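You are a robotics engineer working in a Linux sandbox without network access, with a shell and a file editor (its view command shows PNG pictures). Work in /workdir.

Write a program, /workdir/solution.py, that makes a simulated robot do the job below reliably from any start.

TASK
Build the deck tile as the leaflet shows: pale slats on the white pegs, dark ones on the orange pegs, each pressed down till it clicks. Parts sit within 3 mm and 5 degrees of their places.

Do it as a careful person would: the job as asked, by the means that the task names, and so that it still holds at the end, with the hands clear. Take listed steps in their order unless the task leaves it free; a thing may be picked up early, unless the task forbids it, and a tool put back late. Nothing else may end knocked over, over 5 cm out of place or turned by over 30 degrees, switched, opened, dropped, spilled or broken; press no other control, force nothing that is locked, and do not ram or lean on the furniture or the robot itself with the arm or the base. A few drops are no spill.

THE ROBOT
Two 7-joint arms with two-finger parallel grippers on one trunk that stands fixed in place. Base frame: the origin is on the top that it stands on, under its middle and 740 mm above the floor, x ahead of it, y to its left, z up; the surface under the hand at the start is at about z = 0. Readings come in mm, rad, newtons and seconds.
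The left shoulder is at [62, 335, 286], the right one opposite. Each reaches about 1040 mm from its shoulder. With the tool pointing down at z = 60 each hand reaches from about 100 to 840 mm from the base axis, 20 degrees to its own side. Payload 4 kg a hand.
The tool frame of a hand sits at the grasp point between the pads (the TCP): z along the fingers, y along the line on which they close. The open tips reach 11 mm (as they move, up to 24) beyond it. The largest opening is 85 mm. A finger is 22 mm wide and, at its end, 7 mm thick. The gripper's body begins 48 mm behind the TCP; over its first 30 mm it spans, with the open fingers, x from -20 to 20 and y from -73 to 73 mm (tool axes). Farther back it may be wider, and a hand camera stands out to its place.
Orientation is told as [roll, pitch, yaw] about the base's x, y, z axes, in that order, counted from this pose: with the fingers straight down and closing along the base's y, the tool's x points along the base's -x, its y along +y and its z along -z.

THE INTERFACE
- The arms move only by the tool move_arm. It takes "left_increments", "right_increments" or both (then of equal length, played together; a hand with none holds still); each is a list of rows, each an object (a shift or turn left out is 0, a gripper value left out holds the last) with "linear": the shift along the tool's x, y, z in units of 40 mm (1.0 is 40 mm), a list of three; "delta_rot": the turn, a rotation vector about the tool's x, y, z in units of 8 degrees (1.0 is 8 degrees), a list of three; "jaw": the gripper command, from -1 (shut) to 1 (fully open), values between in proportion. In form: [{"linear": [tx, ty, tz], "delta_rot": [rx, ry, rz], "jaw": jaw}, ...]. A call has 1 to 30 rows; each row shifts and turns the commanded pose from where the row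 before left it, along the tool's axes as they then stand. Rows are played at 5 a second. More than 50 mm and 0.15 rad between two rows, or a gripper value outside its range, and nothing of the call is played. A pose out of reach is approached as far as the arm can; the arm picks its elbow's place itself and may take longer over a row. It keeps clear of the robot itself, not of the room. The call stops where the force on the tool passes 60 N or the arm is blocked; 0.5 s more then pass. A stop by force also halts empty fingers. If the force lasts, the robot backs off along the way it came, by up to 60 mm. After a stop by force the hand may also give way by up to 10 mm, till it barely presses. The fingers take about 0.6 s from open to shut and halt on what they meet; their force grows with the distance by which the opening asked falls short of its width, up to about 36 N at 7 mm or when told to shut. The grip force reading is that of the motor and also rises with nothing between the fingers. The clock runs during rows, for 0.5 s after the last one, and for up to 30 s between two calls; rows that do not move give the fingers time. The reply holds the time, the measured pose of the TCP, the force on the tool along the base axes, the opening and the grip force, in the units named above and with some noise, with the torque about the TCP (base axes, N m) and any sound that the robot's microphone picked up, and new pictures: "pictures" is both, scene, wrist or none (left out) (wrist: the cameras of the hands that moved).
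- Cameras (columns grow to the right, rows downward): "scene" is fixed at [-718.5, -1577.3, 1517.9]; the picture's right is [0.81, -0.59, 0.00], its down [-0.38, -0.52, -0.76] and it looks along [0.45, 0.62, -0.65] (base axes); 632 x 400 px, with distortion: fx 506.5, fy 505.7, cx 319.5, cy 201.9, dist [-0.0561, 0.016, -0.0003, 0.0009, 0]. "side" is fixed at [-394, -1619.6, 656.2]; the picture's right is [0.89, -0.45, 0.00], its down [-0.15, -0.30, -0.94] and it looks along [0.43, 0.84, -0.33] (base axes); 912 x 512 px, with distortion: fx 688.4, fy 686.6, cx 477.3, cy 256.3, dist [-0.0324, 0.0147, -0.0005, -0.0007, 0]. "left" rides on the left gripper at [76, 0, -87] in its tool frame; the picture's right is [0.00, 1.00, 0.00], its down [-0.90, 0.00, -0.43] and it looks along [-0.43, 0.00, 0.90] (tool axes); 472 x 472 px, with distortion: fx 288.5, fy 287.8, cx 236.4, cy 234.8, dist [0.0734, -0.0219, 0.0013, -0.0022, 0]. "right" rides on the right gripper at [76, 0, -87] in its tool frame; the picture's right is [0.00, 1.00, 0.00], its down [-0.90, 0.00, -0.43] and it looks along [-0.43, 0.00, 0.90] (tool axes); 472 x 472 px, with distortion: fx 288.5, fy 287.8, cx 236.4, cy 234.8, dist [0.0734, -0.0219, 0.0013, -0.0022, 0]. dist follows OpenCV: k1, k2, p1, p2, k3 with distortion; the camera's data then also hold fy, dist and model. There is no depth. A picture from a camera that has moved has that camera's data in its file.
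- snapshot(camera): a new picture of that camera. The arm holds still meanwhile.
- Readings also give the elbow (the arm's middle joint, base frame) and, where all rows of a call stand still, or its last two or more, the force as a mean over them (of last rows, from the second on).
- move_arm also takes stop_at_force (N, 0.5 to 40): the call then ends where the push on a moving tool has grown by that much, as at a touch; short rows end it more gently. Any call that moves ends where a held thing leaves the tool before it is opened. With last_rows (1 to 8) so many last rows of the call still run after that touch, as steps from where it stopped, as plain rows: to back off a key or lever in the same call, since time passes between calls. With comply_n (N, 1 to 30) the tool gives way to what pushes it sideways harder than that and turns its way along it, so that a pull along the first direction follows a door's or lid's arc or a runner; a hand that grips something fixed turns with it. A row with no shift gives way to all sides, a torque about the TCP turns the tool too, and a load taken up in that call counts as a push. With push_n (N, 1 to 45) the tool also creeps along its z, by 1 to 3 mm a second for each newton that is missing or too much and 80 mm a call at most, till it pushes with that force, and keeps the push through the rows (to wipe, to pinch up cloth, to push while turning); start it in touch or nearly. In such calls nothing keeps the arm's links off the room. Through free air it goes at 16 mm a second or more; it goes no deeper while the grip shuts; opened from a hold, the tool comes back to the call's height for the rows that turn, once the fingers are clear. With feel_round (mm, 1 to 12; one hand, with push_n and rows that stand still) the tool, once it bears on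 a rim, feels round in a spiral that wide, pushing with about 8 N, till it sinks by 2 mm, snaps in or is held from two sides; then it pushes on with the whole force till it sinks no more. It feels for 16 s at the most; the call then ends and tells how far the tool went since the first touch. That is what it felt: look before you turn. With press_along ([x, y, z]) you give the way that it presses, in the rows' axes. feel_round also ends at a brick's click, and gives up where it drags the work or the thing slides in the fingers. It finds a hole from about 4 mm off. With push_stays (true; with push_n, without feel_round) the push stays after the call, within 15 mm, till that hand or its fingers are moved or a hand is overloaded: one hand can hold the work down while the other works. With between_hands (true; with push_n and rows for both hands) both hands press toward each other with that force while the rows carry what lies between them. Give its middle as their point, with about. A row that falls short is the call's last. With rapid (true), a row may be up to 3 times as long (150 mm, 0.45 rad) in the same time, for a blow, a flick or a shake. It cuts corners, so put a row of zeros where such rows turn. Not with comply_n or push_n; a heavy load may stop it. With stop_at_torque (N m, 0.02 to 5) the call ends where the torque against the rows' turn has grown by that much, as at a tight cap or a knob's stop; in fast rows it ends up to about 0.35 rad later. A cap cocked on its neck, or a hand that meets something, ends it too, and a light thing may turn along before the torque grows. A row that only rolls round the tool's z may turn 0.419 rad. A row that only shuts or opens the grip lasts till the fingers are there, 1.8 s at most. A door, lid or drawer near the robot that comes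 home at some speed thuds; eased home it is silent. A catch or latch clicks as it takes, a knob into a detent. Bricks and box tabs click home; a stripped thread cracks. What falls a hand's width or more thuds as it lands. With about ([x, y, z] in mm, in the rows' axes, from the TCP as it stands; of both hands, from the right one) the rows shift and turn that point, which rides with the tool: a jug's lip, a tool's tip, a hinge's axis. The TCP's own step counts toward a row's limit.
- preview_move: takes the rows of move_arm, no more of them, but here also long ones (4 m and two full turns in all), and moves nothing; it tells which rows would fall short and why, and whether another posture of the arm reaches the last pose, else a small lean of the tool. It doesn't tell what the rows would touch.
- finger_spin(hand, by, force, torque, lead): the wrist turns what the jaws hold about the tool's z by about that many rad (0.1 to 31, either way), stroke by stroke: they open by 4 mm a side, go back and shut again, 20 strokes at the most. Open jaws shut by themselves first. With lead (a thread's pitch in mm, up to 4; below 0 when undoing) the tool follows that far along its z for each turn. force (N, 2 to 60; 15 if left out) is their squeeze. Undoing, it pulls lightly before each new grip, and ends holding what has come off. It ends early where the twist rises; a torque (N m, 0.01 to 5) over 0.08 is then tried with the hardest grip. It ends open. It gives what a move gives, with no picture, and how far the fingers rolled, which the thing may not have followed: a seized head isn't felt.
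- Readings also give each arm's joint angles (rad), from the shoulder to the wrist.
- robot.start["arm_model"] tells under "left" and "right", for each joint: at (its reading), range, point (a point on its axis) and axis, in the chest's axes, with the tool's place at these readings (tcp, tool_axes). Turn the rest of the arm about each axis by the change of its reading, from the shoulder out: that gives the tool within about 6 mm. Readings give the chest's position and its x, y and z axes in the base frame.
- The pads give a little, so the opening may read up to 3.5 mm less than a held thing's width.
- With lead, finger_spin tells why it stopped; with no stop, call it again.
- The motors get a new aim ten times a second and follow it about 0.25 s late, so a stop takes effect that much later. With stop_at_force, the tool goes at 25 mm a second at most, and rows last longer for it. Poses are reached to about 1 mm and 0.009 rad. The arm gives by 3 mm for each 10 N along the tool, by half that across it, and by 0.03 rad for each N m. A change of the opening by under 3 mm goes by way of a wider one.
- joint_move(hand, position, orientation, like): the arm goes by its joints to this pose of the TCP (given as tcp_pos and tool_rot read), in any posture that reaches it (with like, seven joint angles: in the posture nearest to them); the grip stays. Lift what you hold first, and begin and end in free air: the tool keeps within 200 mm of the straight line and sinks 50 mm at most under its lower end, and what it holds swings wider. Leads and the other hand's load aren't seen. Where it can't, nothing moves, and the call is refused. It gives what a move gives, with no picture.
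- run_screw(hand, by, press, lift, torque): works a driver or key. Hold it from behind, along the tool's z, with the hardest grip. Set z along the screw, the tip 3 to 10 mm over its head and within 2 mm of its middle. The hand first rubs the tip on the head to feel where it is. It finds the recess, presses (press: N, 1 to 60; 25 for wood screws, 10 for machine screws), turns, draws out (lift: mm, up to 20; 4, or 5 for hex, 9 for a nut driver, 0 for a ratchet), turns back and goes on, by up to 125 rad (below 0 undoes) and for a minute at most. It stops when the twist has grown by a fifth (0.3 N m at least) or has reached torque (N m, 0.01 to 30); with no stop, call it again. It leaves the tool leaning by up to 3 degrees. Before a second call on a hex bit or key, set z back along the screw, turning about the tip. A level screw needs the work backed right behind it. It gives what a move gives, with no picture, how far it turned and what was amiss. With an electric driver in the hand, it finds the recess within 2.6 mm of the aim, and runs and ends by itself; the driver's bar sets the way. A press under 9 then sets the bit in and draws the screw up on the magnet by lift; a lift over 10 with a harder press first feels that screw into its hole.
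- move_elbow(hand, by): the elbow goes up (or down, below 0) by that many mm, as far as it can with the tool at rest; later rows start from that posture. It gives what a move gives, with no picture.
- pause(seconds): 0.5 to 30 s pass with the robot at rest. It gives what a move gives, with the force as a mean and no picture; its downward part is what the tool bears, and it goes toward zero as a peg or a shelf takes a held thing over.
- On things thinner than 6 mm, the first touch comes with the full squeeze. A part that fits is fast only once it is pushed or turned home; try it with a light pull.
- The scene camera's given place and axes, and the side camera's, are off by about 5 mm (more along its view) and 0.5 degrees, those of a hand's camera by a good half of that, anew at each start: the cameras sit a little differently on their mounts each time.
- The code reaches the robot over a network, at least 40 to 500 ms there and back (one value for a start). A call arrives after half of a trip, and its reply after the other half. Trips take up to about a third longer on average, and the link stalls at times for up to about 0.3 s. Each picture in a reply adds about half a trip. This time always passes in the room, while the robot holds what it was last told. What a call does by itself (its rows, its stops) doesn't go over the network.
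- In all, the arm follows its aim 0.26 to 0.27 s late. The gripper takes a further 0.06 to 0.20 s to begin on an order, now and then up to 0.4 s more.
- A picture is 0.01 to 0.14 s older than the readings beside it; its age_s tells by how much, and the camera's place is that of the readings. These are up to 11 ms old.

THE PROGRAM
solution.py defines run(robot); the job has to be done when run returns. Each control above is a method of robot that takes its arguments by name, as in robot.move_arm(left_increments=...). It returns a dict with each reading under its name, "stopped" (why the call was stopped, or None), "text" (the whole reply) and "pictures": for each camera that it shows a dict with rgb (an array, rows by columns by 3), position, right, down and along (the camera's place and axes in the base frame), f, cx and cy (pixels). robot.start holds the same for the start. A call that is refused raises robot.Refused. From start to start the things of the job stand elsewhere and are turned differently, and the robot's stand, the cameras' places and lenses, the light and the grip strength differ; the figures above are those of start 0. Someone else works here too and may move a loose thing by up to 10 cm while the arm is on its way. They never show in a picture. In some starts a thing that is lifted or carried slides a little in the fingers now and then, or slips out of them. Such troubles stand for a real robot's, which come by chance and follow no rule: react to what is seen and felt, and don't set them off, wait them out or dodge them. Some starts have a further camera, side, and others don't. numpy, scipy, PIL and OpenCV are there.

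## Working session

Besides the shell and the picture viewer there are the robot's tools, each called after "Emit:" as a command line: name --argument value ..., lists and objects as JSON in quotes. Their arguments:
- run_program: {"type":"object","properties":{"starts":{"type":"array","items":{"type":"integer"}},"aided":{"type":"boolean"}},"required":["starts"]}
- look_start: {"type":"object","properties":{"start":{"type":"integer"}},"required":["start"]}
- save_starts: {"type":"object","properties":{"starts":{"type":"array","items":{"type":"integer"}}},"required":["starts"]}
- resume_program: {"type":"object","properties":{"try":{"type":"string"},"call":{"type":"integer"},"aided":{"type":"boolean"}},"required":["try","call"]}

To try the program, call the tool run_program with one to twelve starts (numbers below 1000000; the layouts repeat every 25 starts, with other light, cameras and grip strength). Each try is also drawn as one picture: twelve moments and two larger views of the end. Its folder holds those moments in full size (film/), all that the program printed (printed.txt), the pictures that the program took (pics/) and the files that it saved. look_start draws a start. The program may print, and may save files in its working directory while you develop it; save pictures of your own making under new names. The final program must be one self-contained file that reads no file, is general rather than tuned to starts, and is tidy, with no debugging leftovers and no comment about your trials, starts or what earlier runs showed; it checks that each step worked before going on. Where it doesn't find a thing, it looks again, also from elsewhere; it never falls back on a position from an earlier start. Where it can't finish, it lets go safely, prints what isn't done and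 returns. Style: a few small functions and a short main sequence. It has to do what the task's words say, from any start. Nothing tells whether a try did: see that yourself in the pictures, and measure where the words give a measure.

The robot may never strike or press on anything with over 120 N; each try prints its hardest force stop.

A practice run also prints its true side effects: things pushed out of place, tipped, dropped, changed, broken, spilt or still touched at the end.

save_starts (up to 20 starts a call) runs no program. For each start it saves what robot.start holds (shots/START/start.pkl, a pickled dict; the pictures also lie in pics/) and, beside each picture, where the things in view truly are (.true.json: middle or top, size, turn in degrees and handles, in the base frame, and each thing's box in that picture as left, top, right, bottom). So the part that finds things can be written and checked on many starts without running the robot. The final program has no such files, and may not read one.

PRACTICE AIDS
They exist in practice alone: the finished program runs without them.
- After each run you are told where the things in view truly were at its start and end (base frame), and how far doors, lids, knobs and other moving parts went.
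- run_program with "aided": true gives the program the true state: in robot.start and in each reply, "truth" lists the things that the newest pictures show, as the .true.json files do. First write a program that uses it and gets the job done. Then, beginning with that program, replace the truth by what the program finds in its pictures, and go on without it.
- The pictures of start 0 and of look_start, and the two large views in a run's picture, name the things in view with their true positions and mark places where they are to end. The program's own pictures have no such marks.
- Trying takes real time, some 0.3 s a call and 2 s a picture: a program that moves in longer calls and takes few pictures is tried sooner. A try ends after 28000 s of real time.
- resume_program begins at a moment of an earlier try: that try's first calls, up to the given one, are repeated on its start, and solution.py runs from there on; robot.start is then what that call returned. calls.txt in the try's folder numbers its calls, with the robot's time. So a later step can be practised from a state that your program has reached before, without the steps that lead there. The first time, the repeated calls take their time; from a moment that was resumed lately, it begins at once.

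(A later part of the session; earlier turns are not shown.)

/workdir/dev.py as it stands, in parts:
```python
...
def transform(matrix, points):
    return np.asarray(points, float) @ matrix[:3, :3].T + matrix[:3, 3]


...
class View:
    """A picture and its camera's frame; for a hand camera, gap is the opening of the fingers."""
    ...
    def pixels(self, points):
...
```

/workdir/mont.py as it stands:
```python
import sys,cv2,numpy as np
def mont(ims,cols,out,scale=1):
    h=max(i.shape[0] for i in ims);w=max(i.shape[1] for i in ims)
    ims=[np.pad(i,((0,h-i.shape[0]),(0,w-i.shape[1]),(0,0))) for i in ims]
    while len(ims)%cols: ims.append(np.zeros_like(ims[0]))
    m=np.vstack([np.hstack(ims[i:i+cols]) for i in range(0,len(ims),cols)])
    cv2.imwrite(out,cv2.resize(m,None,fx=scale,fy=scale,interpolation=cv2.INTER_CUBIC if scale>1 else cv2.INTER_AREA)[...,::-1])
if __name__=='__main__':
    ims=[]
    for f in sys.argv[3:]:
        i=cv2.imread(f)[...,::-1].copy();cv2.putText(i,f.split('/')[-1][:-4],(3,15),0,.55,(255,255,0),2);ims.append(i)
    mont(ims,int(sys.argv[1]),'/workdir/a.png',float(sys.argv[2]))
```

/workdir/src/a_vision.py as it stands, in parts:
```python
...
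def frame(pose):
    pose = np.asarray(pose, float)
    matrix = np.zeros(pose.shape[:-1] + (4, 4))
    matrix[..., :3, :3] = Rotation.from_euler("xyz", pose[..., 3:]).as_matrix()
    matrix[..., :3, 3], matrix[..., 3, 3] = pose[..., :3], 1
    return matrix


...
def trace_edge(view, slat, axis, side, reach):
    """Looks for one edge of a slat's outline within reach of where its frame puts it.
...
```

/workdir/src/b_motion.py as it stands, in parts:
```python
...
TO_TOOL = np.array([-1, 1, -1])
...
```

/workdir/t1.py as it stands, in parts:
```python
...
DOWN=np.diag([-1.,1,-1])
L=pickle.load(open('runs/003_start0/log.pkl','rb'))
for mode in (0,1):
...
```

```bash
cd /workdir; grep -v '^$' $(ls -d runs/* | tail -1)/printed.txt | cut -c1-190 | head -70
```

```text
#0 0s notice [-200.  225.] ((p 0.20 [422.3 238.1 18.1|0.0 -0.8 2.4]) (p 1.00 [396.9 150.8 17.0|0.1 -0.9 5.0])) 
#0 0s notice [-205.  220.] ((d 0.50 [370.1 -532.0 13.0|0.2 -3.3 99.2]) (d 0.20 [635.8 -402.4 15.2|0.0 -1.6 153.6]) (d 0.30 [460.9 -341.2 14.7|0.1 -1.1 170.8])) 
#12 26s adjust right (17 17 18 13) rms 0.22 grid [349.4 -85.1 0.0|0.0 0.0 0.1] [1.1 1.0 -5.2|0.2 0.1 -0.2] 
#12 26s adjust right (17 17 18 13) rms 0.22 grid [349.4 -85.2 0.0|0.0 0.0 0.2] [-0.1 0.1 0.0|0.0 0.0 -0.0] 
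#12 26s notice [-205.  220.] ((p 0.10 [395.6 151.6 16.4|-0.0 -0.2 5.3]) (p 0.10 [420.6 240.2 16.1|0.0 0.2 3.2])) 
#12 26s notice [-205.  220.] ((d 0.30 [262.1 -401.9 15.4|0.2 0.1 0.9])) 
#12 26s notice [-205.  220.] () 
#12 26s notice [-200.  220.] () 
#22 48s adjust left (23 19 12 13) rms 0.23 grid [349.4 -85.1 0.0|0.0 0.0 0.0] [3.0 -1.0 4.0|0.3 0.1 -0.2] 
#22 48s adjust left (23 19 11 13) rms 0.23 grid [349.4 -85.1 0.0|0.0 0.0 0.1] [0.1 0.1 0.0|0.0 -0.0 -0.0] 
#22 48s notice [-200.  220.] ((d 0.30 [220.7 -328.2 14.5|-0.0 -2.8 14.6])) 
#22 48s notice [-200.  220.] ((d 0.20 [220.1 -326.2 15.6|0.0 0.1 12.1])) 
#22 48s notice [-200.  220.] ((p 0.10 [396.3 152.7 16.3|0.1 -0.0 5.3])) 
#22 48s notice [-200.  220.] () 
#22 48s elbow sags left 137.61 
#25 54s notice [-200.  220.] ((p 0.10 [396.2 152.2 16.7|-0.0 -0.1 5.3])) 
#27 58s at grip left [395.6 152.0 31.1|0.2 0.1 5.3] [1.1 0.3 -14.7|-0.2 -0.2 0.1] 0.17  TRUE [397.0, 152.0, 8.0] 5.0 0
#31 64s in hand [1.1 -0.0 -14.7|0.0 0.0 0.0] inf at [424.1 -10.5 65.6|-0.0 0.1 89.9]  TRUE [424.0, -11.0, 57.0] 90.0 0
#31 64s SETBACK the slat cannot be made out in the hand [424.1 -11.6 80.3|0.0 0.1 89.9] 43.90 None 
#38 75s notice [-200.  220.] ((p 0.10 [396.5 152.4 17.9|0.6 1.8 5.6]) (p 0.60 [420.3 245.6 10.8|-11.1 -5.1 1.6]) (p 0.60 [420.2 245.8 10.3|-10.6 -5.5 1.4]) (p 0.10 [396.6 152.3 18.4|0.3 2.3 
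Slat 1: the slat cannot be made out in the hand.
#40 82s notice [-200.  220.] ((p 0.10 [396.3 152.7 16.6|0.0 0.2 5.5]) (p 0.00 [421.4 241.0 15.6|-0.0 0.1 2.9])) 
#42 85s at grip left [396.4 152.5 31.6|0.3 -0.1 185.5] [0.0 -0.1 -15.4|0.3 -0.1 180.0] 0.06  TRUE [397.0, 153.0, 8.0] 5.0 0
#46 91s in hand [-0.3 0.3 -15.0|-0.0 0.2 179.9] 0.05 at [425.5 -9.0 64.5|-0.0 0.1 89.8]  TRUE [425.0, -9.0, 56.0] 90.0 0
#47 93s in hand [-0.3 0.3 -15.2|-0.0 0.1 -179.9] 0.01 at [424.4 -10.3 38.7|-0.0 0.0 90.3]  TRUE [424.0, -10.0, 30.0] 90.0 0
#48 96s laid [424.0 -11.0 41.8|0.1 -0.0 270.3] slat [424.4 -10.7 26.6|-0.1 0.1 90.3] seat [424.3 -10.0 25.0|0.0 0.0 90.1] False 
#53 104s pressed 0 0.10 True 
#57 107s adjust left (13) rms 0.38 grid [348.9 -85.9 0.0|0.0 0.0 0.1]  
#57 107s seat (75 75 1.57) [-0.2 -0.4 0.3|0.0 -0.0 0.2] 0.19  TRUE [424.0, -11.0, 17.0] 90.0 0
#57 107s elbow sags left 31.50 
#60 112s notice [-200.  220.] ((p 0.10 [421.4 240.2 16.9|0.0 0.1 3.0])) 
#62 116s at grip left [421.6 240.7 30.3|-0.1 -0.3 182.9] [0.0 0.7 -13.7|-0.1 -0.3 -179.9] 0.17  TRUE [421.0, 240.0, 8.0] 3.0 0
#66 122s in hand [0.0 0.0 -13.7|0.0 0.0 180.0] inf at [472.8 -11.8 68.2|0.0 -0.1 90.1]  TRUE [473.0, -12.0, 59.0] 90.0 0
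#66 122s SETBACK the slat cannot be made out in the hand [472.8 -11.8 81.9|0.0 0.1 270.1] 44.00 None 
#73 134s notice [-200.  220.] ((p 0.10 [420.0 240.6 19.3|0.1 -2.9 3.2]) (p 0.00 [444.4 368.1 15.6|-0.2 0.0 148.6]) (p 0.30 [186.4 126.1 -7.6|-9.7 -5.6 151.8]) (p 0.20 [188.9 242.6 10.6|-0.3 
Slat 2: the slat cannot be made out in the hand.
#75 138s notice [-200.  220.] ((p 0.10 [421.2 240.6 17.3|0.2 -0.0 3.3]) (p 0.10 [421.2 240.6 17.1|0.2 0.1 3.3])) 
#77 141s at grip left [422.1 240.1 32.4|-0.1 0.0 183.2] [1.2 -0.3 -15.7|0.0 0.1 -179.9] 0.10  TRUE [421.0, 241.0, 8.0] 3.0 0
#82 148s in hand [1.2 -0.0 -15.7|0.0 0.0 180.0] inf at [474.6 -11.3 64.3|-0.1 -0.1 89.9]  TRUE [474.0, -11.0, 55.0] 90.0 0
#82 148s SETBACK the slat cannot be made out in the hand [474.6 -10.2 80.0|0.1 0.1 269.9] 43.90 None 
#89 160s notice [-200.  220.] ((p 0.10 [420.0 240.5 18.5|0.1 -1.6 3.8]) (p 0.40 [185.7 126.0 -9.1|-10.0 -5.9 151.9]) (p 0.10 [189.6 242.7 10.5|0.8 -3.0 12.9]) (p 0.00 [444.7 368.1 15.6|0.2 0
Slat 2: the slat cannot be made out in the hand.
#91 164s notice [-200.  220.] ((p 0.00 [420.5 240.5 16.8|-0.0 0.3 3.6])) 
#93 167s at grip left [419.4 241.1 31.4|-0.3 -0.1 183.5] [-1.2 0.8 -15.0|-0.3 -0.1 -179.8] 0.10  TRUE [421.0, 241.0, 8.0] 4.0 0
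#97 173s in hand [-1.2 0.0 -15.0|0.0 0.0 180.0] inf at [473.4 -10.5 65.0|0.0 -0.1 90.0]  TRUE [474.0, -11.0, 57.0] 90.0 0
#97 173s SETBACK the slat cannot be made out in the hand [473.4 -11.7 80.0|0.0 0.1 270.0] 44.10 None 
#104 185s notice [-200.  220.] ((p 0.10 [419.3 240.6 18.5|0.1 -2.0 3.8]) (p 0.30 [186.5 126.4 -7.7|-9.9 -5.7 151.9]) (p 0.10 [444.6 368.1 15.5|-0.2 -0.3 148.8]) (p 0.10 [189.8 242.7 11.2|0.6
Slat 2: the slat cannot be made out in the hand.
#106 189s notice [-200.  220.] ((p 0.10 [420.4 240.7 16.9|0.0 0.2 3.7])) 
#108 192s at grip left [420.1 240.2 29.3|0.1 0.2 184.0] [-0.1 -0.4 -12.9|0.1 0.3 179.7] 0.09  TRUE [420.0, 241.0, 8.0] 4.0 0
#112 198s in hand [-0.1 0.0 -12.9|0.0 0.0 180.0] inf at [474.3 -12.2 68.0|0.0 -0.1 89.7]  TRUE [474.0, -13.0, 59.0] 90.0 0
#112 198s SETBACK the slat cannot be made out in the hand [474.3 -12.4 80.9|0.0 0.1 269.7] 44.00 None 
#119 210s notice [-200.  220.] ((p 0.40 [187.0 126.1 -7.5|-10.3 -5.8 152.0]) (p 0.10 [418.4 240.1 19.0|-0.3 -2.9 4.1]) (p 0.10 [190.5 242.6 11.8|0.5 -3.0 12.9]) (p 0.00 [444.7 368.1 15.7|-0.
Slat 2: the slat cannot be made out in the hand.
#121 214s notice [-200.  220.] ((p 0.10 [419.3 239.9 17.1|0.0 0.4 4.1])) 
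#123 217s at grip left [418.5 240.5 30.7|0.1 -0.2 184.0] [-0.7 0.7 -14.3|0.1 -0.2 -179.9] 0.09  TRUE [419.0, 240.0, 8.0] 4.0 0
#127 223s in hand [-0.7 -0.0 -14.3|0.0 0.0 180.0] inf at [473.0 -10.3 64.6|0.1 0.1 90.0]  TRUE [473.0, -10.0, 56.0] 90.0 0
#127 223s SETBACK the slat cannot be made out in the hand [473.0 -11.0 78.9|-0.1 -0.1 270.0] 43.80 None 
#134 235s notice [-200.  220.] ((p 0.30 [187.3 126.7 -7.4|-9.9 -5.7 152.0]) (p 0.10 [419.3 240.2 18.9|0.1 -1.9 4.4]) (p 0.20 [190.1 242.8 11.1|0.8 -2.8 13.0]) (p 0.00 [444.7 368.0 16.1|-0.3 
Slat 2: the slat cannot be made out in the hand.
#136 239s notice [-200.  220.] ((p 0.10 [419.9 239.9 17.2|-0.0 0.2 4.3])) 
#138 242s at grip left [420.2 239.9 30.9|0.1 0.2 184.4] [0.6 -0.1 -14.5|0.1 0.3 179.9] 0.12  TRUE [420.0, 240.0, 8.0] 4.0 0
#142 248s in hand [0.6 0.0 -14.5|0.0 0.0 180.0] inf at [473.5 -10.6 65.7|0.1 0.1 90.0]  TRUE [474.0, -11.0, 57.0] 90.0 0
#142 248s SETBACK the slat cannot be made out in the hand [473.5 -9.9 80.2|-0.1 -0.1 270.0] 44.10 None 
#149 260s notice [-200.  220.] ((p 0.30 [187.1 126.6 -7.3|-9.4 -5.5 151.9]) (p 0.10 [418.4 239.2 18.3|-0.2 -1.8 4.3]) (p 0.20 [189.3 242.6 10.5|0.1 -2.8 13.1]) (p 0.00 [444.8 368.0 15.7|-0.1
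Slat 2: the slat cannot be made out in the hand.
#151 264s notice [-200.  220.] ((p 0.00 [419.1 238.9 16.8|-0.0 0.3 4.3])) 
#153 267s at grip left [418.2 239.5 30.4|-0.3 0.2 184.2] [-0.6 0.6 -14.2|-0.3 0.3 -179.9] 0.11  TRUE [419.0, 239.0, 8.0] 4.0 0
#157 273s in hand [-0.6 0.0 -14.2|0.0 0.0 180.0] inf at [474.4 -10.1 65.8|0.1 -0.1 90.2]  TRUE [474.0, -10.0, 57.0] 90.0 0
#157 273s SETBACK the slat cannot be made out in the hand [474.4 -10.7 80.0|-0.1 0.1 270.2] 44.10 None 
```

```bash
cd /workdir; cat > show.py <<'E'
import sys,pickle,glob,numpy as np,cv2
from dev import *
from mont import mont
def load(run):
    d=sorted(glob.glob(f'runs/*{run}' if run.startswith('start') else f'runs/{run}*'))[-1]
    return pickle.load(open(d+'/log.pkl','rb'))
def mk(n):
    v=View.__new__(View);v.rgb=n['rgb'].astype(np.float32)
    for k in('frame','gap','focal','centre','dist'): setattr(v,k,n[k])
    return v
def draw(n,slats=None):
    v=mk(n);im=n['rgb'].copy()
    for s in n['slats'] if slats is None else slats:
        for p in v.pixels(transform(s,[(72,22,0),(72,-22,0),(-72,-22,0),(-72,22,0),(0,22,0),(0,-22,0)])): cv2.circle(im,tuple(p.round().astype(int)),2,(0,255,255),-1)
    cv2.putText(im,'%d %s'%(n['n'],n['tag']),(3,15),0,.55,(255,255,0),2);return im
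if __name__=='__main__':
    ims=[]
    for a in sys.argv[1:]:
        run,ns=a.split(':');L,N=load(run)
        for k in ns.split(','): ims+=[draw(n) for n in N if n['n']==int(k)]
    mont(ims,min(4,len(ims)),'a.png',.85)
E
python3 show.py 007:31,47,66,73
```

```text
(no output)
```

View /workdir/a.png

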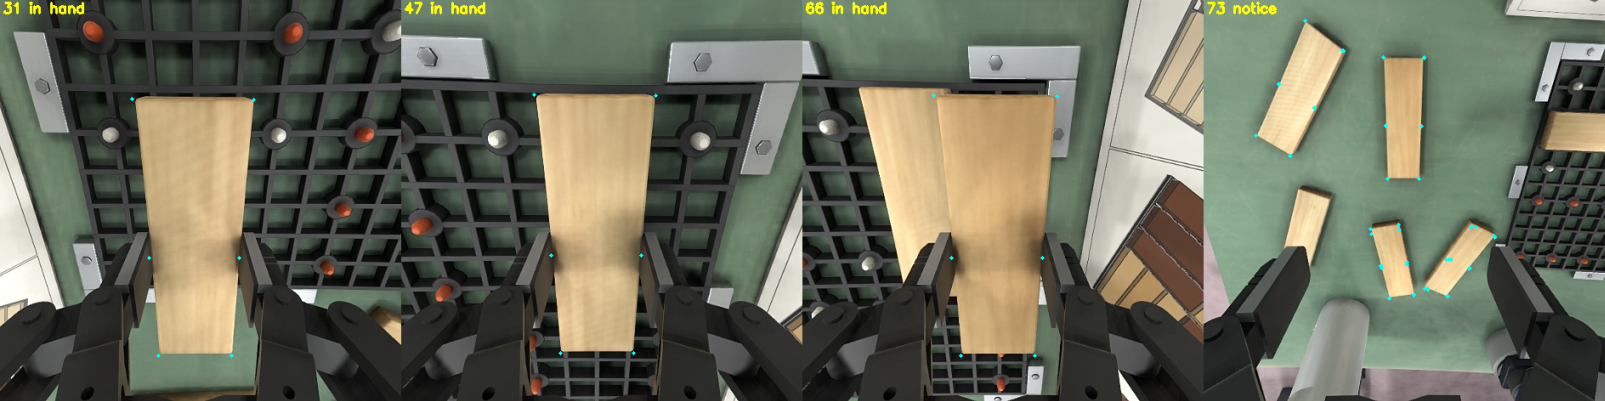

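```bash
cd /workdir; cat > t6.py <<'E'
from show import *
np.set_printoptions(suppress=True,linewidth=200,precision=1)
L,N=load('007')
for n in N:
    if n['n'] in(31,66):
        v=mk(n);s=n['slats'][0]
        for reach in(9,4,1.5): print(n['n'],reach,[(len(t[0]),round(float(t[3]),3)) if t else None for t in (trace_edge(v,s,a,b,reach) for a in(0,1) for b in(-1,1))])
C=None
for n,k,a,r in L[:82]:
    if 'left_tcp_pos' not in r: continue
    M=frame(r['left_tcp_pos']+r['left_tool_rot'])
    if C is None: C=M;continue
    if k=='move_arm' and 'left_increments' not in a: continue
    for row in a.get('left_increments',[]):
        D=np.eye(4);D[:3,3]=TO_TOOL*row['linear']*40;D[:3,:3]=Rotation.from_rotvec(np.radians(8)*TO_TOOL*row.get('delta_rot',[0,0,0])).as_matrix();C=C@D
    if n>12: print(n,k[5:],len(a.get('left_increments',[])),a.get('stop_at_force',''),M[:3,3],(M-C)[:3,3],'STOP' if r['stopped'] else '',np.array(r['left_elbow']).round(),np.array(r['left_joint angles'])[[2,6]])
    if r['stopped']: C[2,3]=M[2,3]
E
python3 t6.py
```

```text
31 9 [(12, 0.217), None, None, (34, 0.105)]
31 4 [(12, 0.232), None, None, (34, 0.106)]
31 1.5 [(12, 0.238), None, None, (34, 0.11)]
66 9 [None, (12, 0.237), (34, 0.091), None]
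66 4 [None, (12, 0.261), (34, 0.101), None]
66 1.5 [None, (12, 0.265), (34, 0.103), None]
16 arm 20  [341.4 -54.8 256.8] [ 2.   1.1 -4.8]  [236. 228. 656.] [-0.6 -2.5]
18 arm 13  [ 320.5 -138.5  257.7] [ 2.   2.4 -4.6]  [294. 173. 596.] [-0.9 -1.3]
20 arm 13  [354.8  17.7 159.7] [ 1.7  2.1 -2.3]  [379. 317. 563.] [-1.3  0.1]
22 arm 13  [ 393.1 -148.3  159. ] [ 1.6  2.1 -3.7]  [408. 168. 451.] [-1.4  1.6]
23 elbow 0  [ 393.1 -148.   158.7] [ 1.6  2.4 -4. ]  [263. 112. 585.] [-0.2  2.1]
25 arm 10  [396.2 152.8  97. ] [ 1.8  3.  -1.4]  [251. 270. 658.] [-0.2  2.4]
26 arm 4  [395.3 151.9  44.8] [ 1.   3.  -2.1]  [287. 253. 630.] [-0.2  2.3]
27 arm 6 5 [395.6 152.   31.1] [ 1.3  3.2 -1.8]  [296. 247. 621.] [-0.2  2.3]
28 arm 3  [395.7 151.9  31.3] [ 1.4  3.1 -1.6]  [296. 247. 621.] [-0.2  2.3]
29 arm 3  [395.5 152.5  77.7] [ 1.3  3.3 -4.1]  [262. 265. 648.] [-0.2  2.4]
31 arm 13  [424.1 -11.6  80.3] [ 1.3  2.4 -3. ]  [236. 124. 605.] [0.2 1. ]
33 arm 11  [393.8 153.2  79.4] [-0.4  3.9 -2.4]  [258. 267. 649.] [-0.2  2.4]
34 arm 19 4 [395.6 152.8  31.2] [1.4 4.  5.4] STOP [296. 246. 624.] [-0.2  2.3]
35 arm 3  [395.6 152.8  31.1] [ 1.4  4.  -0.1]  [296. 246. 624.] [-0.2  2.3]
36 arm 3  [394.1 152.9  90.7] [-0.1  3.6  0.7]  [254. 273. 655.] [-0.2  2.4]
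38 arm 7  [418.6 171.2 253.9] [ 0.4  3.2 -1.7]  [165. 305. 692.] [-0.2  2.1]
40 arm 22  [397.1 152.3  98.2] [ 1.2  3.3 -0.7]  [218. 192. 650.] [ 0.4 -0.3]
41 arm 4  [396.7 153.4  45.7] [1.7 4.5 0.2]  [247. 178. 630.] [ 0.3 -0.2]
42 arm 6 5 [396.4 152.5  31.6] [1.4 3.7 0.1]  [259. 176. 622.] [ 0.3 -0.2]
43 arm 3  [396.4 152.5  31.7] [1.4 3.7 0.2]  [260. 176. 622.] [ 0.3 -0.2]
44 arm 3  [395.2 151.9  81.3] [0.2 2.8 1.1]  [221. 191. 650.] [ 0.4 -0.3]
46 arm 13  [425.2  -9.3  79.5] [ 2.   4.1 -1.8]  [176.  42. 572.] [ 0.8 -1.8]
47 arm 8 5 [424.1 -10.6  53.9] [ 1.4  3.5 -1.1]  [183.  35. 559.] [ 0.7 -1.8]
48 arm 11 5 [424.  -11.   41.8] [1.4 3.  1.2]  [191.  32. 554.] [ 0.7 -1.7]
49 arm 3  [423.  -11.6  40.4] [ 0.4  2.4 -0.2]  [185.  30. 551.] [ 0.7 -1.7]
50 arm 2  [422.9 -10.5  72.7] [ 0.3  3.4 -0.3]  [176.  43. 574.] [ 0.8 -1.8]
51 arm 3  [424.   -9.9  71.9] [ 0.8  3.3 -0.1]  [178.  43. 569.] [ 0.8 -1.8]
52 arm 4 4 [423.7 -10.2  59.2] [ 0.4  3.1 -0.6]  [182.  38. 568.] [ 0.7 -1.8]
53 arm 11 12 [424.3  -9.7  49.1] [ 1.   3.8 10.5] STOP [186.  34. 557.] [ 0.7 -1.7]
54 arm 2  [424.3 -10.2  70.3] [ 1.   3.1 -0.7]  [182.  41. 567.] [ 0.8 -1.8]
55 arm 1  [423.4 -10.9  79.2] [ 0.1  2.4 -0.8]  [176.  46. 578.] [ 0.8 -1.8]
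57 arm 5  [424.2 -56.8 146.9] [0.9 2.7 0.7]  [159.  48. 584.] [ 0.8 -1.9]
58 elbow 0  [424.2 -56.8 147. ] [0.9 2.7 0.8]  [209. 108. 608.] [ 0.3 -2.2]
60 arm 13  [422.  240.3  95.2] [1.4 2.5 1.7]  [250. 300. 659.] [-0.1 -0.3]
61 arm 4  [420.1 240.5  43.4] [-0.3  3.7  0.4]  [292. 288. 636.] [-0.1 -0.4]
62 arm 6 5 [421.6 240.7  30.3] [1.2 4.  1.3]  [304. 283. 626.] [-0.  -0.4]
63 arm 3  [421.5 240.7  30.6] [1.1 4.  1.6]  [302. 285. 627.] [-0.  -0.4]
64 arm 3  [420.  240.5  79.9] [-0.3  3.4  1.7]  [258. 298. 652.] [-0.1 -0.3]
66 arm 13  [472.8 -11.8  81.9] [0.  2.1 1.8]  [247.  94. 580.] [ 0.4 -2. ]
68 arm 11  [422.1 240.   78.7] [1.5 2.6 1.1]  [264. 293. 654.] [-0.  -0.3]
69 arm 19 4 [421.3 241.   30.5] [0.6 4.1 8.9] STOP [302. 285. 628.] [-0.  -0.3]
70 arm 3  [421.2 240.8  30.3] [ 0.5  3.9 -0.2]  [302. 285. 628.] [-0.  -0.3]
71 arm 3  [421.6 240.9  89.6] [ 1.1  3.5 -0.4]  [253. 295. 659.] [-0.  -0.3]
73 arm 7  [391.1 241.4 254.8] [ 0.8  4.4 -0.9]  [121. 324. 703.] [-0.1 -0.3]
75 arm 6  [419.  239.9  99.2] [ 0.6  3.1 -1.1]  [232. 293. 669.] [-0.  -0.4]
76 arm 4  [422.2 239.7  45.2] [ 1.6  3.  -1.4]  [288. 288. 635.] [-0.  -0.4]
77 arm 6 5 [422.1 240.1  32.4] [ 1.5  3.5 -0.2]  [304. 283. 632.] [-0.  -0.4]
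78 arm 3  [422.1 240.1  32.6] [1.5 3.5 0. ]  [301. 287. 627.] [-0.  -0.4]
79 arm 4 10 [422.4 239.9  44.7] [1.8 3.2 0.1]  [291. 289. 636.] [-0.  -0.4]
80 arm 2  [421.2 240.7  80.8] [0.6 3.8 0.5]  [259. 296. 655.] [-0.1 -0.3]
82 arm 13  [474.6 -10.2  80. ] [ 2.   2.8 -1.8]  [251.  98. 581.] [ 0.4 -2. ]
```

```bash
cd /workdir && ls && cat src/a_vision.py
```

```text
a.png
b.png
build.py
dev.py
ed.py
lib0.py
m.py
mont.py
ov.png
ov.py
pics
runs
shots
show.py
solution.py
src
start0
t1.py
t2.py
t3.py
t4.py
t5.py
t6.py
vis0.py
"""Builds the deck tile: finds the grid and the slats, lays each slat on its pegs and presses it home.

A pose is [x, y, z, roll, pitch, yaw] in the base frame (mm, rad); a frame is its 4 x 4 matrix.
Hand frame: at the TCP, z back along the fingers, y along their closing line, the camera toward -x.
Slat frame: in the middle of the top face, x along the length.
Grid frame: under the middle of the grid, x toward the leaflet, y to its reader's left.
"""
import itertools
from dataclasses import dataclass

import cv2
import numpy as np
from scipy.optimize import least_squares
from scipy.spatial.distance import cdist
from scipy.spatial.transform import Rotation

PI = np.pi
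LENGTH, WIDTH, THICK, CHAMFER = 144.0, 44.0, 16.0, 1.5
GRID_HALF, PEG_MIDDLE, PEG_TOP, SEATED_TOP = 150.0, 13.0, 17.5, 25.0
LEAFLET_FOOT, LEAFLET_HALF, LEAFLET_TOP, LEAFLET_LEAN = 192.0, 210.0, 265.0, 0.525

# The leaflet's steps in their order: the kind of slat and its places (x, y, yaw) in the grid frame.
STEPS = (("pale", [(x, 75, PI / 2) for x in (75, 125, 25)]),
         ("pale", [(-x, -75, PI / 2) for x in (75, 125, 25)]),
         ("dark", [(75, -y, 0) for y in (75, 125, 25)]),
         ("dark", [(-75, y, 0) for y in (75, 125, 25)]))
PEGS = np.array([(x + end * np.cos(yaw), y + end * np.sin(yaw), PEG_MIDDLE)
                 for _, places in STEPS for x, y, yaw in places for end in (-50, 50)])
PEG_IS_ORANGE = np.repeat([kind == "dark" for kind, _ in STEPS], 6)


class Setback(Exception):
    """A step did not work."""


# ---------------------------------------------------------------- geometry

def frame(pose):
    pose = np.asarray(pose, float)
    matrix = np.zeros(pose.shape[:-1] + (4, 4))
    matrix[..., :3, :3] = Rotation.from_euler("xyz", pose[..., 3:]).as_matrix()
    matrix[..., :3, 3], matrix[..., 3, 3] = pose[..., :3], 1
    return matrix


def level(x, y, z, yaw=0.0):
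    return frame([x, y, z, 0, 0, yaw])


def pose_of(matrix):
    return np.r_[matrix[:3, 3], Rotation.from_matrix(matrix[:3, :3]).as_euler("xyz")]


def transform(matrix, points):
    return np.asarray(points, float) @ matrix[:3, :3].T + matrix[:3, 3]


def raised(pose, by):
    return pose + [0, 0, by, 0, 0, 0]


def wrap(angle, period=2 * PI):
    return (angle + period / 2) % period - period / 2


def norm(vectors):
    return np.linalg.norm(vectors, axis=-1)


def lattice(xs, ys, z):
    x, y = np.meshgrid(xs, ys)
    return np.dstack([x, y, np.full(x.shape, float(z))])


def tilt(matrix):
    return np.arccos(min(1.0, matrix[2, 2]))


def apart(a, b):
    """How far two frames lie from each other, seen from above."""
    return norm(a[:2, 3] - b[:2, 3])


def gap_to_slat(slat_frame, points):
    """How far points lie outside a slat's outline, seen from above."""
    local = transform(np.linalg.inv(slat_frame), points)[..., :2]
    return norm(np.maximum(abs(local) - [LENGTH / 2, WIDTH / 2], 0))


# ---------------------------------------------------------------- seeing

class View:
    """A picture and its camera's frame; for a hand camera, gap is the opening of the fingers."""

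    def __init__(self, picture, gap=None):
        self.rgb, self.gap = np.asarray(picture["rgb"], np.float32), gap
        axes = np.column_stack([picture[name] for name in ("right", "down", "along")])
        self.frame = level(*picture["position"])
        self.frame[:3, :3] = Rotation.from_matrix(axes).as_matrix()
        self.focal = np.array([picture["f"], picture.get("fy", picture["f"])])
        self.centre = np.array([picture["cx"], picture["cy"]])
        self.dist = picture.get("dist", np.zeros(5))

    def pixels(self, points):
        local = transform(np.linalg.inv(self.frame), points)
        x, y = (np.clip(local[..., i] / np.maximum(local[..., 2], 1e-6), -1.3, 1.3) for i in (0, 1))
        k1, k2, p1, p2, k3 = self.dist
        r = x * x + y * y
        gain = 1 + r * (k1 + r * (k2 + r * k3))
        return self.centre + self.focal * np.stack([x * gain + 2 * p1 * x * y + p2 * (r + 2 * x * x),
                                                    y * gain + 2 * p2 * x * y + p1 * (r + 2 * y * y)], -1)

    def shows(self, points):
        """Which points are in the picture and not behind the hand's own fingers."""
        pixels = self.pixels(points)
        shown = ((pixels > 1) & (pixels < np.array(self.rgb.shape[1::-1]) - 2)).all(-1)
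        if self.gap is not None:
            x, y = np.moveaxis((pixels - self.centre) / self.focal, -1, 0)
            shown &= (y < 0.06) | ((abs(x) < (self.gap + 4) / 270) & (y < 0.58))
        return shown

    def colours(self, points):
        pixels = self.pixels(points).astype(np.float32)
        return cv2.remap(self.rgb, pixels, None, cv2.INTER_LINEAR, borderMode=cv2.BORDER_REPLICATE)


def hues(colours):
    """How red against green, and how green against blue, whatever the brightness."""
    red, green, blue = np.moveaxis(colours + 2, -1, 0)
    return (red - green) / (red + green), (green - blue) / (green + blue)


def is_wood(colours, kind):
    red, yellow = hues(colours)
    wood = (red > -0.015) & (yellow > 0.04) & (red + yellow > 0.085)
    dark = (red > 0.11) & (red > 0.85 * yellow)
    return wood & dark if kind == "dark" else (wood | (colours[..., 0] > 248)) & ~dark


def spot_pegs(view):
    """Rows (x, y, is orange) of the small bright spots that have dark all round them."""
    span = np.arange(-450, 450, 1.5)
    points = lattice(view.frame[0, 3] + span, view.frame[1, 3] + span, PEG_MIDDLE)
    colours = cv2.GaussianBlur(view.colours(points), (0, 0), 1.0)
    red = colours[..., 0]
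    ring = abs(np.hypot(*np.mgrid[-7:8, -7:8]) - 6) < 0.6
    spots = (red > 1.4 * cv2.dilate(red, ring.astype(np.uint8))) & (red > 50) & view.shows(points)
    spots &= (red == cv2.dilate(red, np.ones((9, 9)))) & (hues(colours)[0] > -0.05)
    return np.column_stack([points[spots][:, :2], hues(colours[spots])[0] > 0.12])


def find_grid(views):
    """The grid's frame, but for a half turn, from its pattern of pegs; None where that is in doubt."""
    spots = np.vstack([spot_pegs(view) for view in views])
    links = (spots[:, None, :2] - spots[:, :2]).reshape(-1, 2)
    links = links[abs(norm(links) - 50) < 4]
    if not len(links):
        return None
    square = np.angle(np.exp(4j * np.arctan2(links[:, 1], links[:, 0])).sum()) / 4
    guesses = []
    for yaw in (square, square + PI / 2):
        centres = spots[:, None, :2] - transform(level(0, 0, 0, yaw), PEGS)[:, :2]
        centres = centres[spots[:, 2:] == PEG_IS_ORANGE]
        for agree in norm(centres[:, None] - centres) < 14:
            guesses.append((agree.sum(), np.r_[centres[agree].mean(0), 100 * yaw]))
    votes, best = max(guesses, key=lambda guess: guess[0])
    rival = max(count for count, other in guesses if norm(other - best) > 30)
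    return level(*best[:2], 0, best[2] / 100) if votes >= max(8, rival + 2) else None


def measure_pegs(view, grid, bare):
    """The bare pegs that the view shows: their places in the grid frame and their exact pixels."""
    span = np.arange(-10, 10.1, 0.4)
    patch = lattice(span, span, 0)
    radius = norm(patch)
    pegs, pixels = [], []
    for peg in PEGS[bare]:
        middle = transform(grid, peg)
        for reach in (10, 8, 7, 6.5):
            red = view.colours(middle + patch)[..., 0]
            dark, bright = np.median(red[(radius > 6.5) & (radius < 9)]), np.percentile(red[radius < reach], 93)
            threshold = 0.5 if reach > 7 else 0.15
            weight = np.clip(((red - dark) / max(bright - dark, 1) - threshold) / 0.2, 0, 1) * (radius < reach)
            middle = middle + np.tensordot(weight, patch, 2) / max(weight.sum(), 1)
        if bright > 1.6 * dark and 40 < weight.sum() * 0.4 ** 2 < 100 and view.shows(middle + patch).all():
            pegs.append(peg)
            pixels.append(view.pixels(middle))
    return np.reshape(pegs, (-1, 3)), np.reshape(pixels, (-1, 2))


def paper_along(view, grid, ys):
    """For each y of the grid frame: up to 1 where the leaflet's foot is seen, down to -1 where the table is."""
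    points = np.array([[(LEAFLET_FOOT + LEAFLET_LEAN * z, y, z) for y in ys] for z in range(15, 70, 5)])
    points = transform(grid, points)
    colours = view.colours(points)
    red, yellow = hues(colours)
    paper = (abs(red) < 0.04) & (abs(yellow - 0.02) < 0.045) & (colours[..., 1] > 85)
    return ((1.0 * paper - (red < -0.055)) * view.shows(points)).mean(0)


def shading(colours):
    """Colours in terms in which a change of hue counts for more than a shadow."""
    return np.stack([*hues(colours + 10), 0.25 * np.log(colours.mean(-1) + 15)], -1).astype(np.float32)


def outline_scores(layers):
    """How well a slat lying along the rows fits at each pixel of a plan (2 mm a pixel) of shading and wood."""
    along, across = (np.minimum(norm(cv2.Sobel(layers[..., :3], -1, *axis)) / 0.32, 1) for axis in ((1, 0), (0, 1)))
    sides, ends = cv2.blur(across, (67, 1)), cv2.blur(cv2.dilate(along, np.ones((1, 3))), (1, 17))
    edges = [np.roll(sides, by, 0) for by in (-11, 11)] + [np.roll(ends, by, 1) for by in (-36, 36)]
    return (np.mean(edges, 0) + np.min(edges, 0)) / 2 - cv2.blur(across + 2 * (1 - layers[..., 3]), (69, 19))


def spot_slats(view, kind, around, radius, top=THICK):
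    """Rough frames, best first, of slat-sized outlines filled with that kind of wood at that height."""
    span = np.arange(-radius - LENGTH / 2, radius + LENGTH / 2, 2)
    points = lattice(around[0] + span, around[1] + span, top)
    colours = view.colours(points)
    wood = is_wood(colours, kind) & view.shows(points)
    layers, found = np.dstack([shading(colours), wood]), []
    blobs = cv2.findContours(cv2.dilate(wood.astype(np.uint8), None), cv2.RETR_EXTERNAL, cv2.CHAIN_APPROX_SIMPLE)[0]
    for blob in (blob for blob in blobs if cv2.contourArea(blob) * 4 > 0.8 * LENGTH * WIDTH):
        middle, extent = cv2.minEnclosingCircle(blob)
        half = int(extent) + 8
        for yaw in np.arange(0, PI, PI / 60):
            warp = (level(*middle, 0, yaw) @ level(-half, -half, 0))[:2, [0, 1, 3]]
            score = outline_scores(cv2.warpAffine(layers, warp, (2 * half, 2 * half),
                                                  flags=cv2.INTER_LINEAR | cv2.WARP_INVERSE_MAP))
            for row, column in np.argwhere((score > 0.25) & (score == cv2.dilate(score, np.ones((9, 9))))):
                found.append((score[row, column], level(*points[0, 0, :2] + 2 * warp @ [column, row, 1], top, yaw)))
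    kept = []
    for _, slat in sorted(found, key=lambda pair: -pair[0]):
        if all(gap_to_slat(other, slat[:3, 3]) > 8 for other in kept):
            kept.append(slat)
    return kept


def trace_edge(view, slat, axis, side, reach):
    """Looks for one edge of a slat's outline within reach of where its frame puts it.

    Gives points of that edge in the slat frame, the pixels where they are seen, the edge's
    normals in the picture and its contrast; None where too little of it is in view."""
    half, outward = (LENGTH / 2, WIDTH / 2), side * np.eye(3)[axis]
    spread = np.linspace(-1, 1, (12, 36)[axis])[:, None]
    eye = transform(np.linalg.inv(slat), view.frame[:3, 3])
    slant = (half[axis] - eye @ outward) / eye[2]
    inset, depth = (0, THICK) if slant < 0 else (0, CHAMFER) if slant < 1 else (CHAMFER, 0)
    edge = outward * (half[axis] - inset) + spread * np.eye(3)[1 - axis] * (half[1 - axis] - 5) - [0, 0, depth]
    shown = view.shows(transform(slat, edge))
    if shown.mean() < 0.35:
        return None
    edge, spread = edge[shown], spread[shown] - spread[shown].mean()
    offsets = np.linspace(-reach - 2, reach + 2, 61)
    step = offsets[1] - offsets[0]
    best = (-np.inf, None)
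    for skew in np.linspace(-1, 1, 21) * reach * (0.4, 0.8)[axis]:
        strip = edge[:, None] + (offsets + skew * spread)[..., None] * outward
        shades = shading(view.colours(transform(slat, strip)))
        unlike = norm(shades - shades[:, :4].mean(1, keepdims=True))
        rise = np.gradient(cv2.GaussianBlur(unlike, (0, 1), 0.5 / step), step, axis=1)
        rise = np.sort(rise, 0)[:len(rise) * 4 // 5].mean(0)[4:-4]
        if rise.max() > best[0]:
            best = (rise.max(), strip[:, 4 + rise.argmax()])
    pixels = view.pixels(transform(slat, best[1]))
    normals = np.gradient(pixels, axis=0)[:, ::-1] * [1, -1]
    return edge, pixels, normals / norm(normals)[:, None], best[0]


def fit_slat(view, guess, play, reaches=(7, 3, 1.5)):
    """Fits a slat's frame to its outline. play: how far (mm) its height and its ends may be off the guess.

    Gives the frame and the misfit in pixels."""
    slack = np.array([30, 30, play, play / 140, play / 70, 0.5])
    shift = np.zeros(6)
    for reach in reaches:
        slat = guess @ frame(shift)
        traces = [trace_edge(view, slat, axis, side, reach) for axis in (0, 1) for side in (-1, 1)]
        traces = [trace for trace in traces if trace and trace[3] > 0.012]
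        if len(traces) < 3:
            return guess, np.inf
        edge, pixels, normals = (np.vstack([trace[i] for trace in traces]) for i in range(3))
        weights = np.concatenate([np.full(len(trace[0]), 2 / np.sqrt(len(trace[0]))) for trace in traces])

        def misfit(trial):
            errors = ((view.pixels(transform(guess @ frame(trial), edge)) - pixels) * normals).sum(1)
            return np.r_[errors * weights, trial / slack]

        shift = least_squares(misfit, shift, x_scale=[1, 1, 1, 0.02, 0.02, 0.02]).x
    return guess @ frame(shift), norm(misfit(shift)[:-6]) / norm(weights)
```

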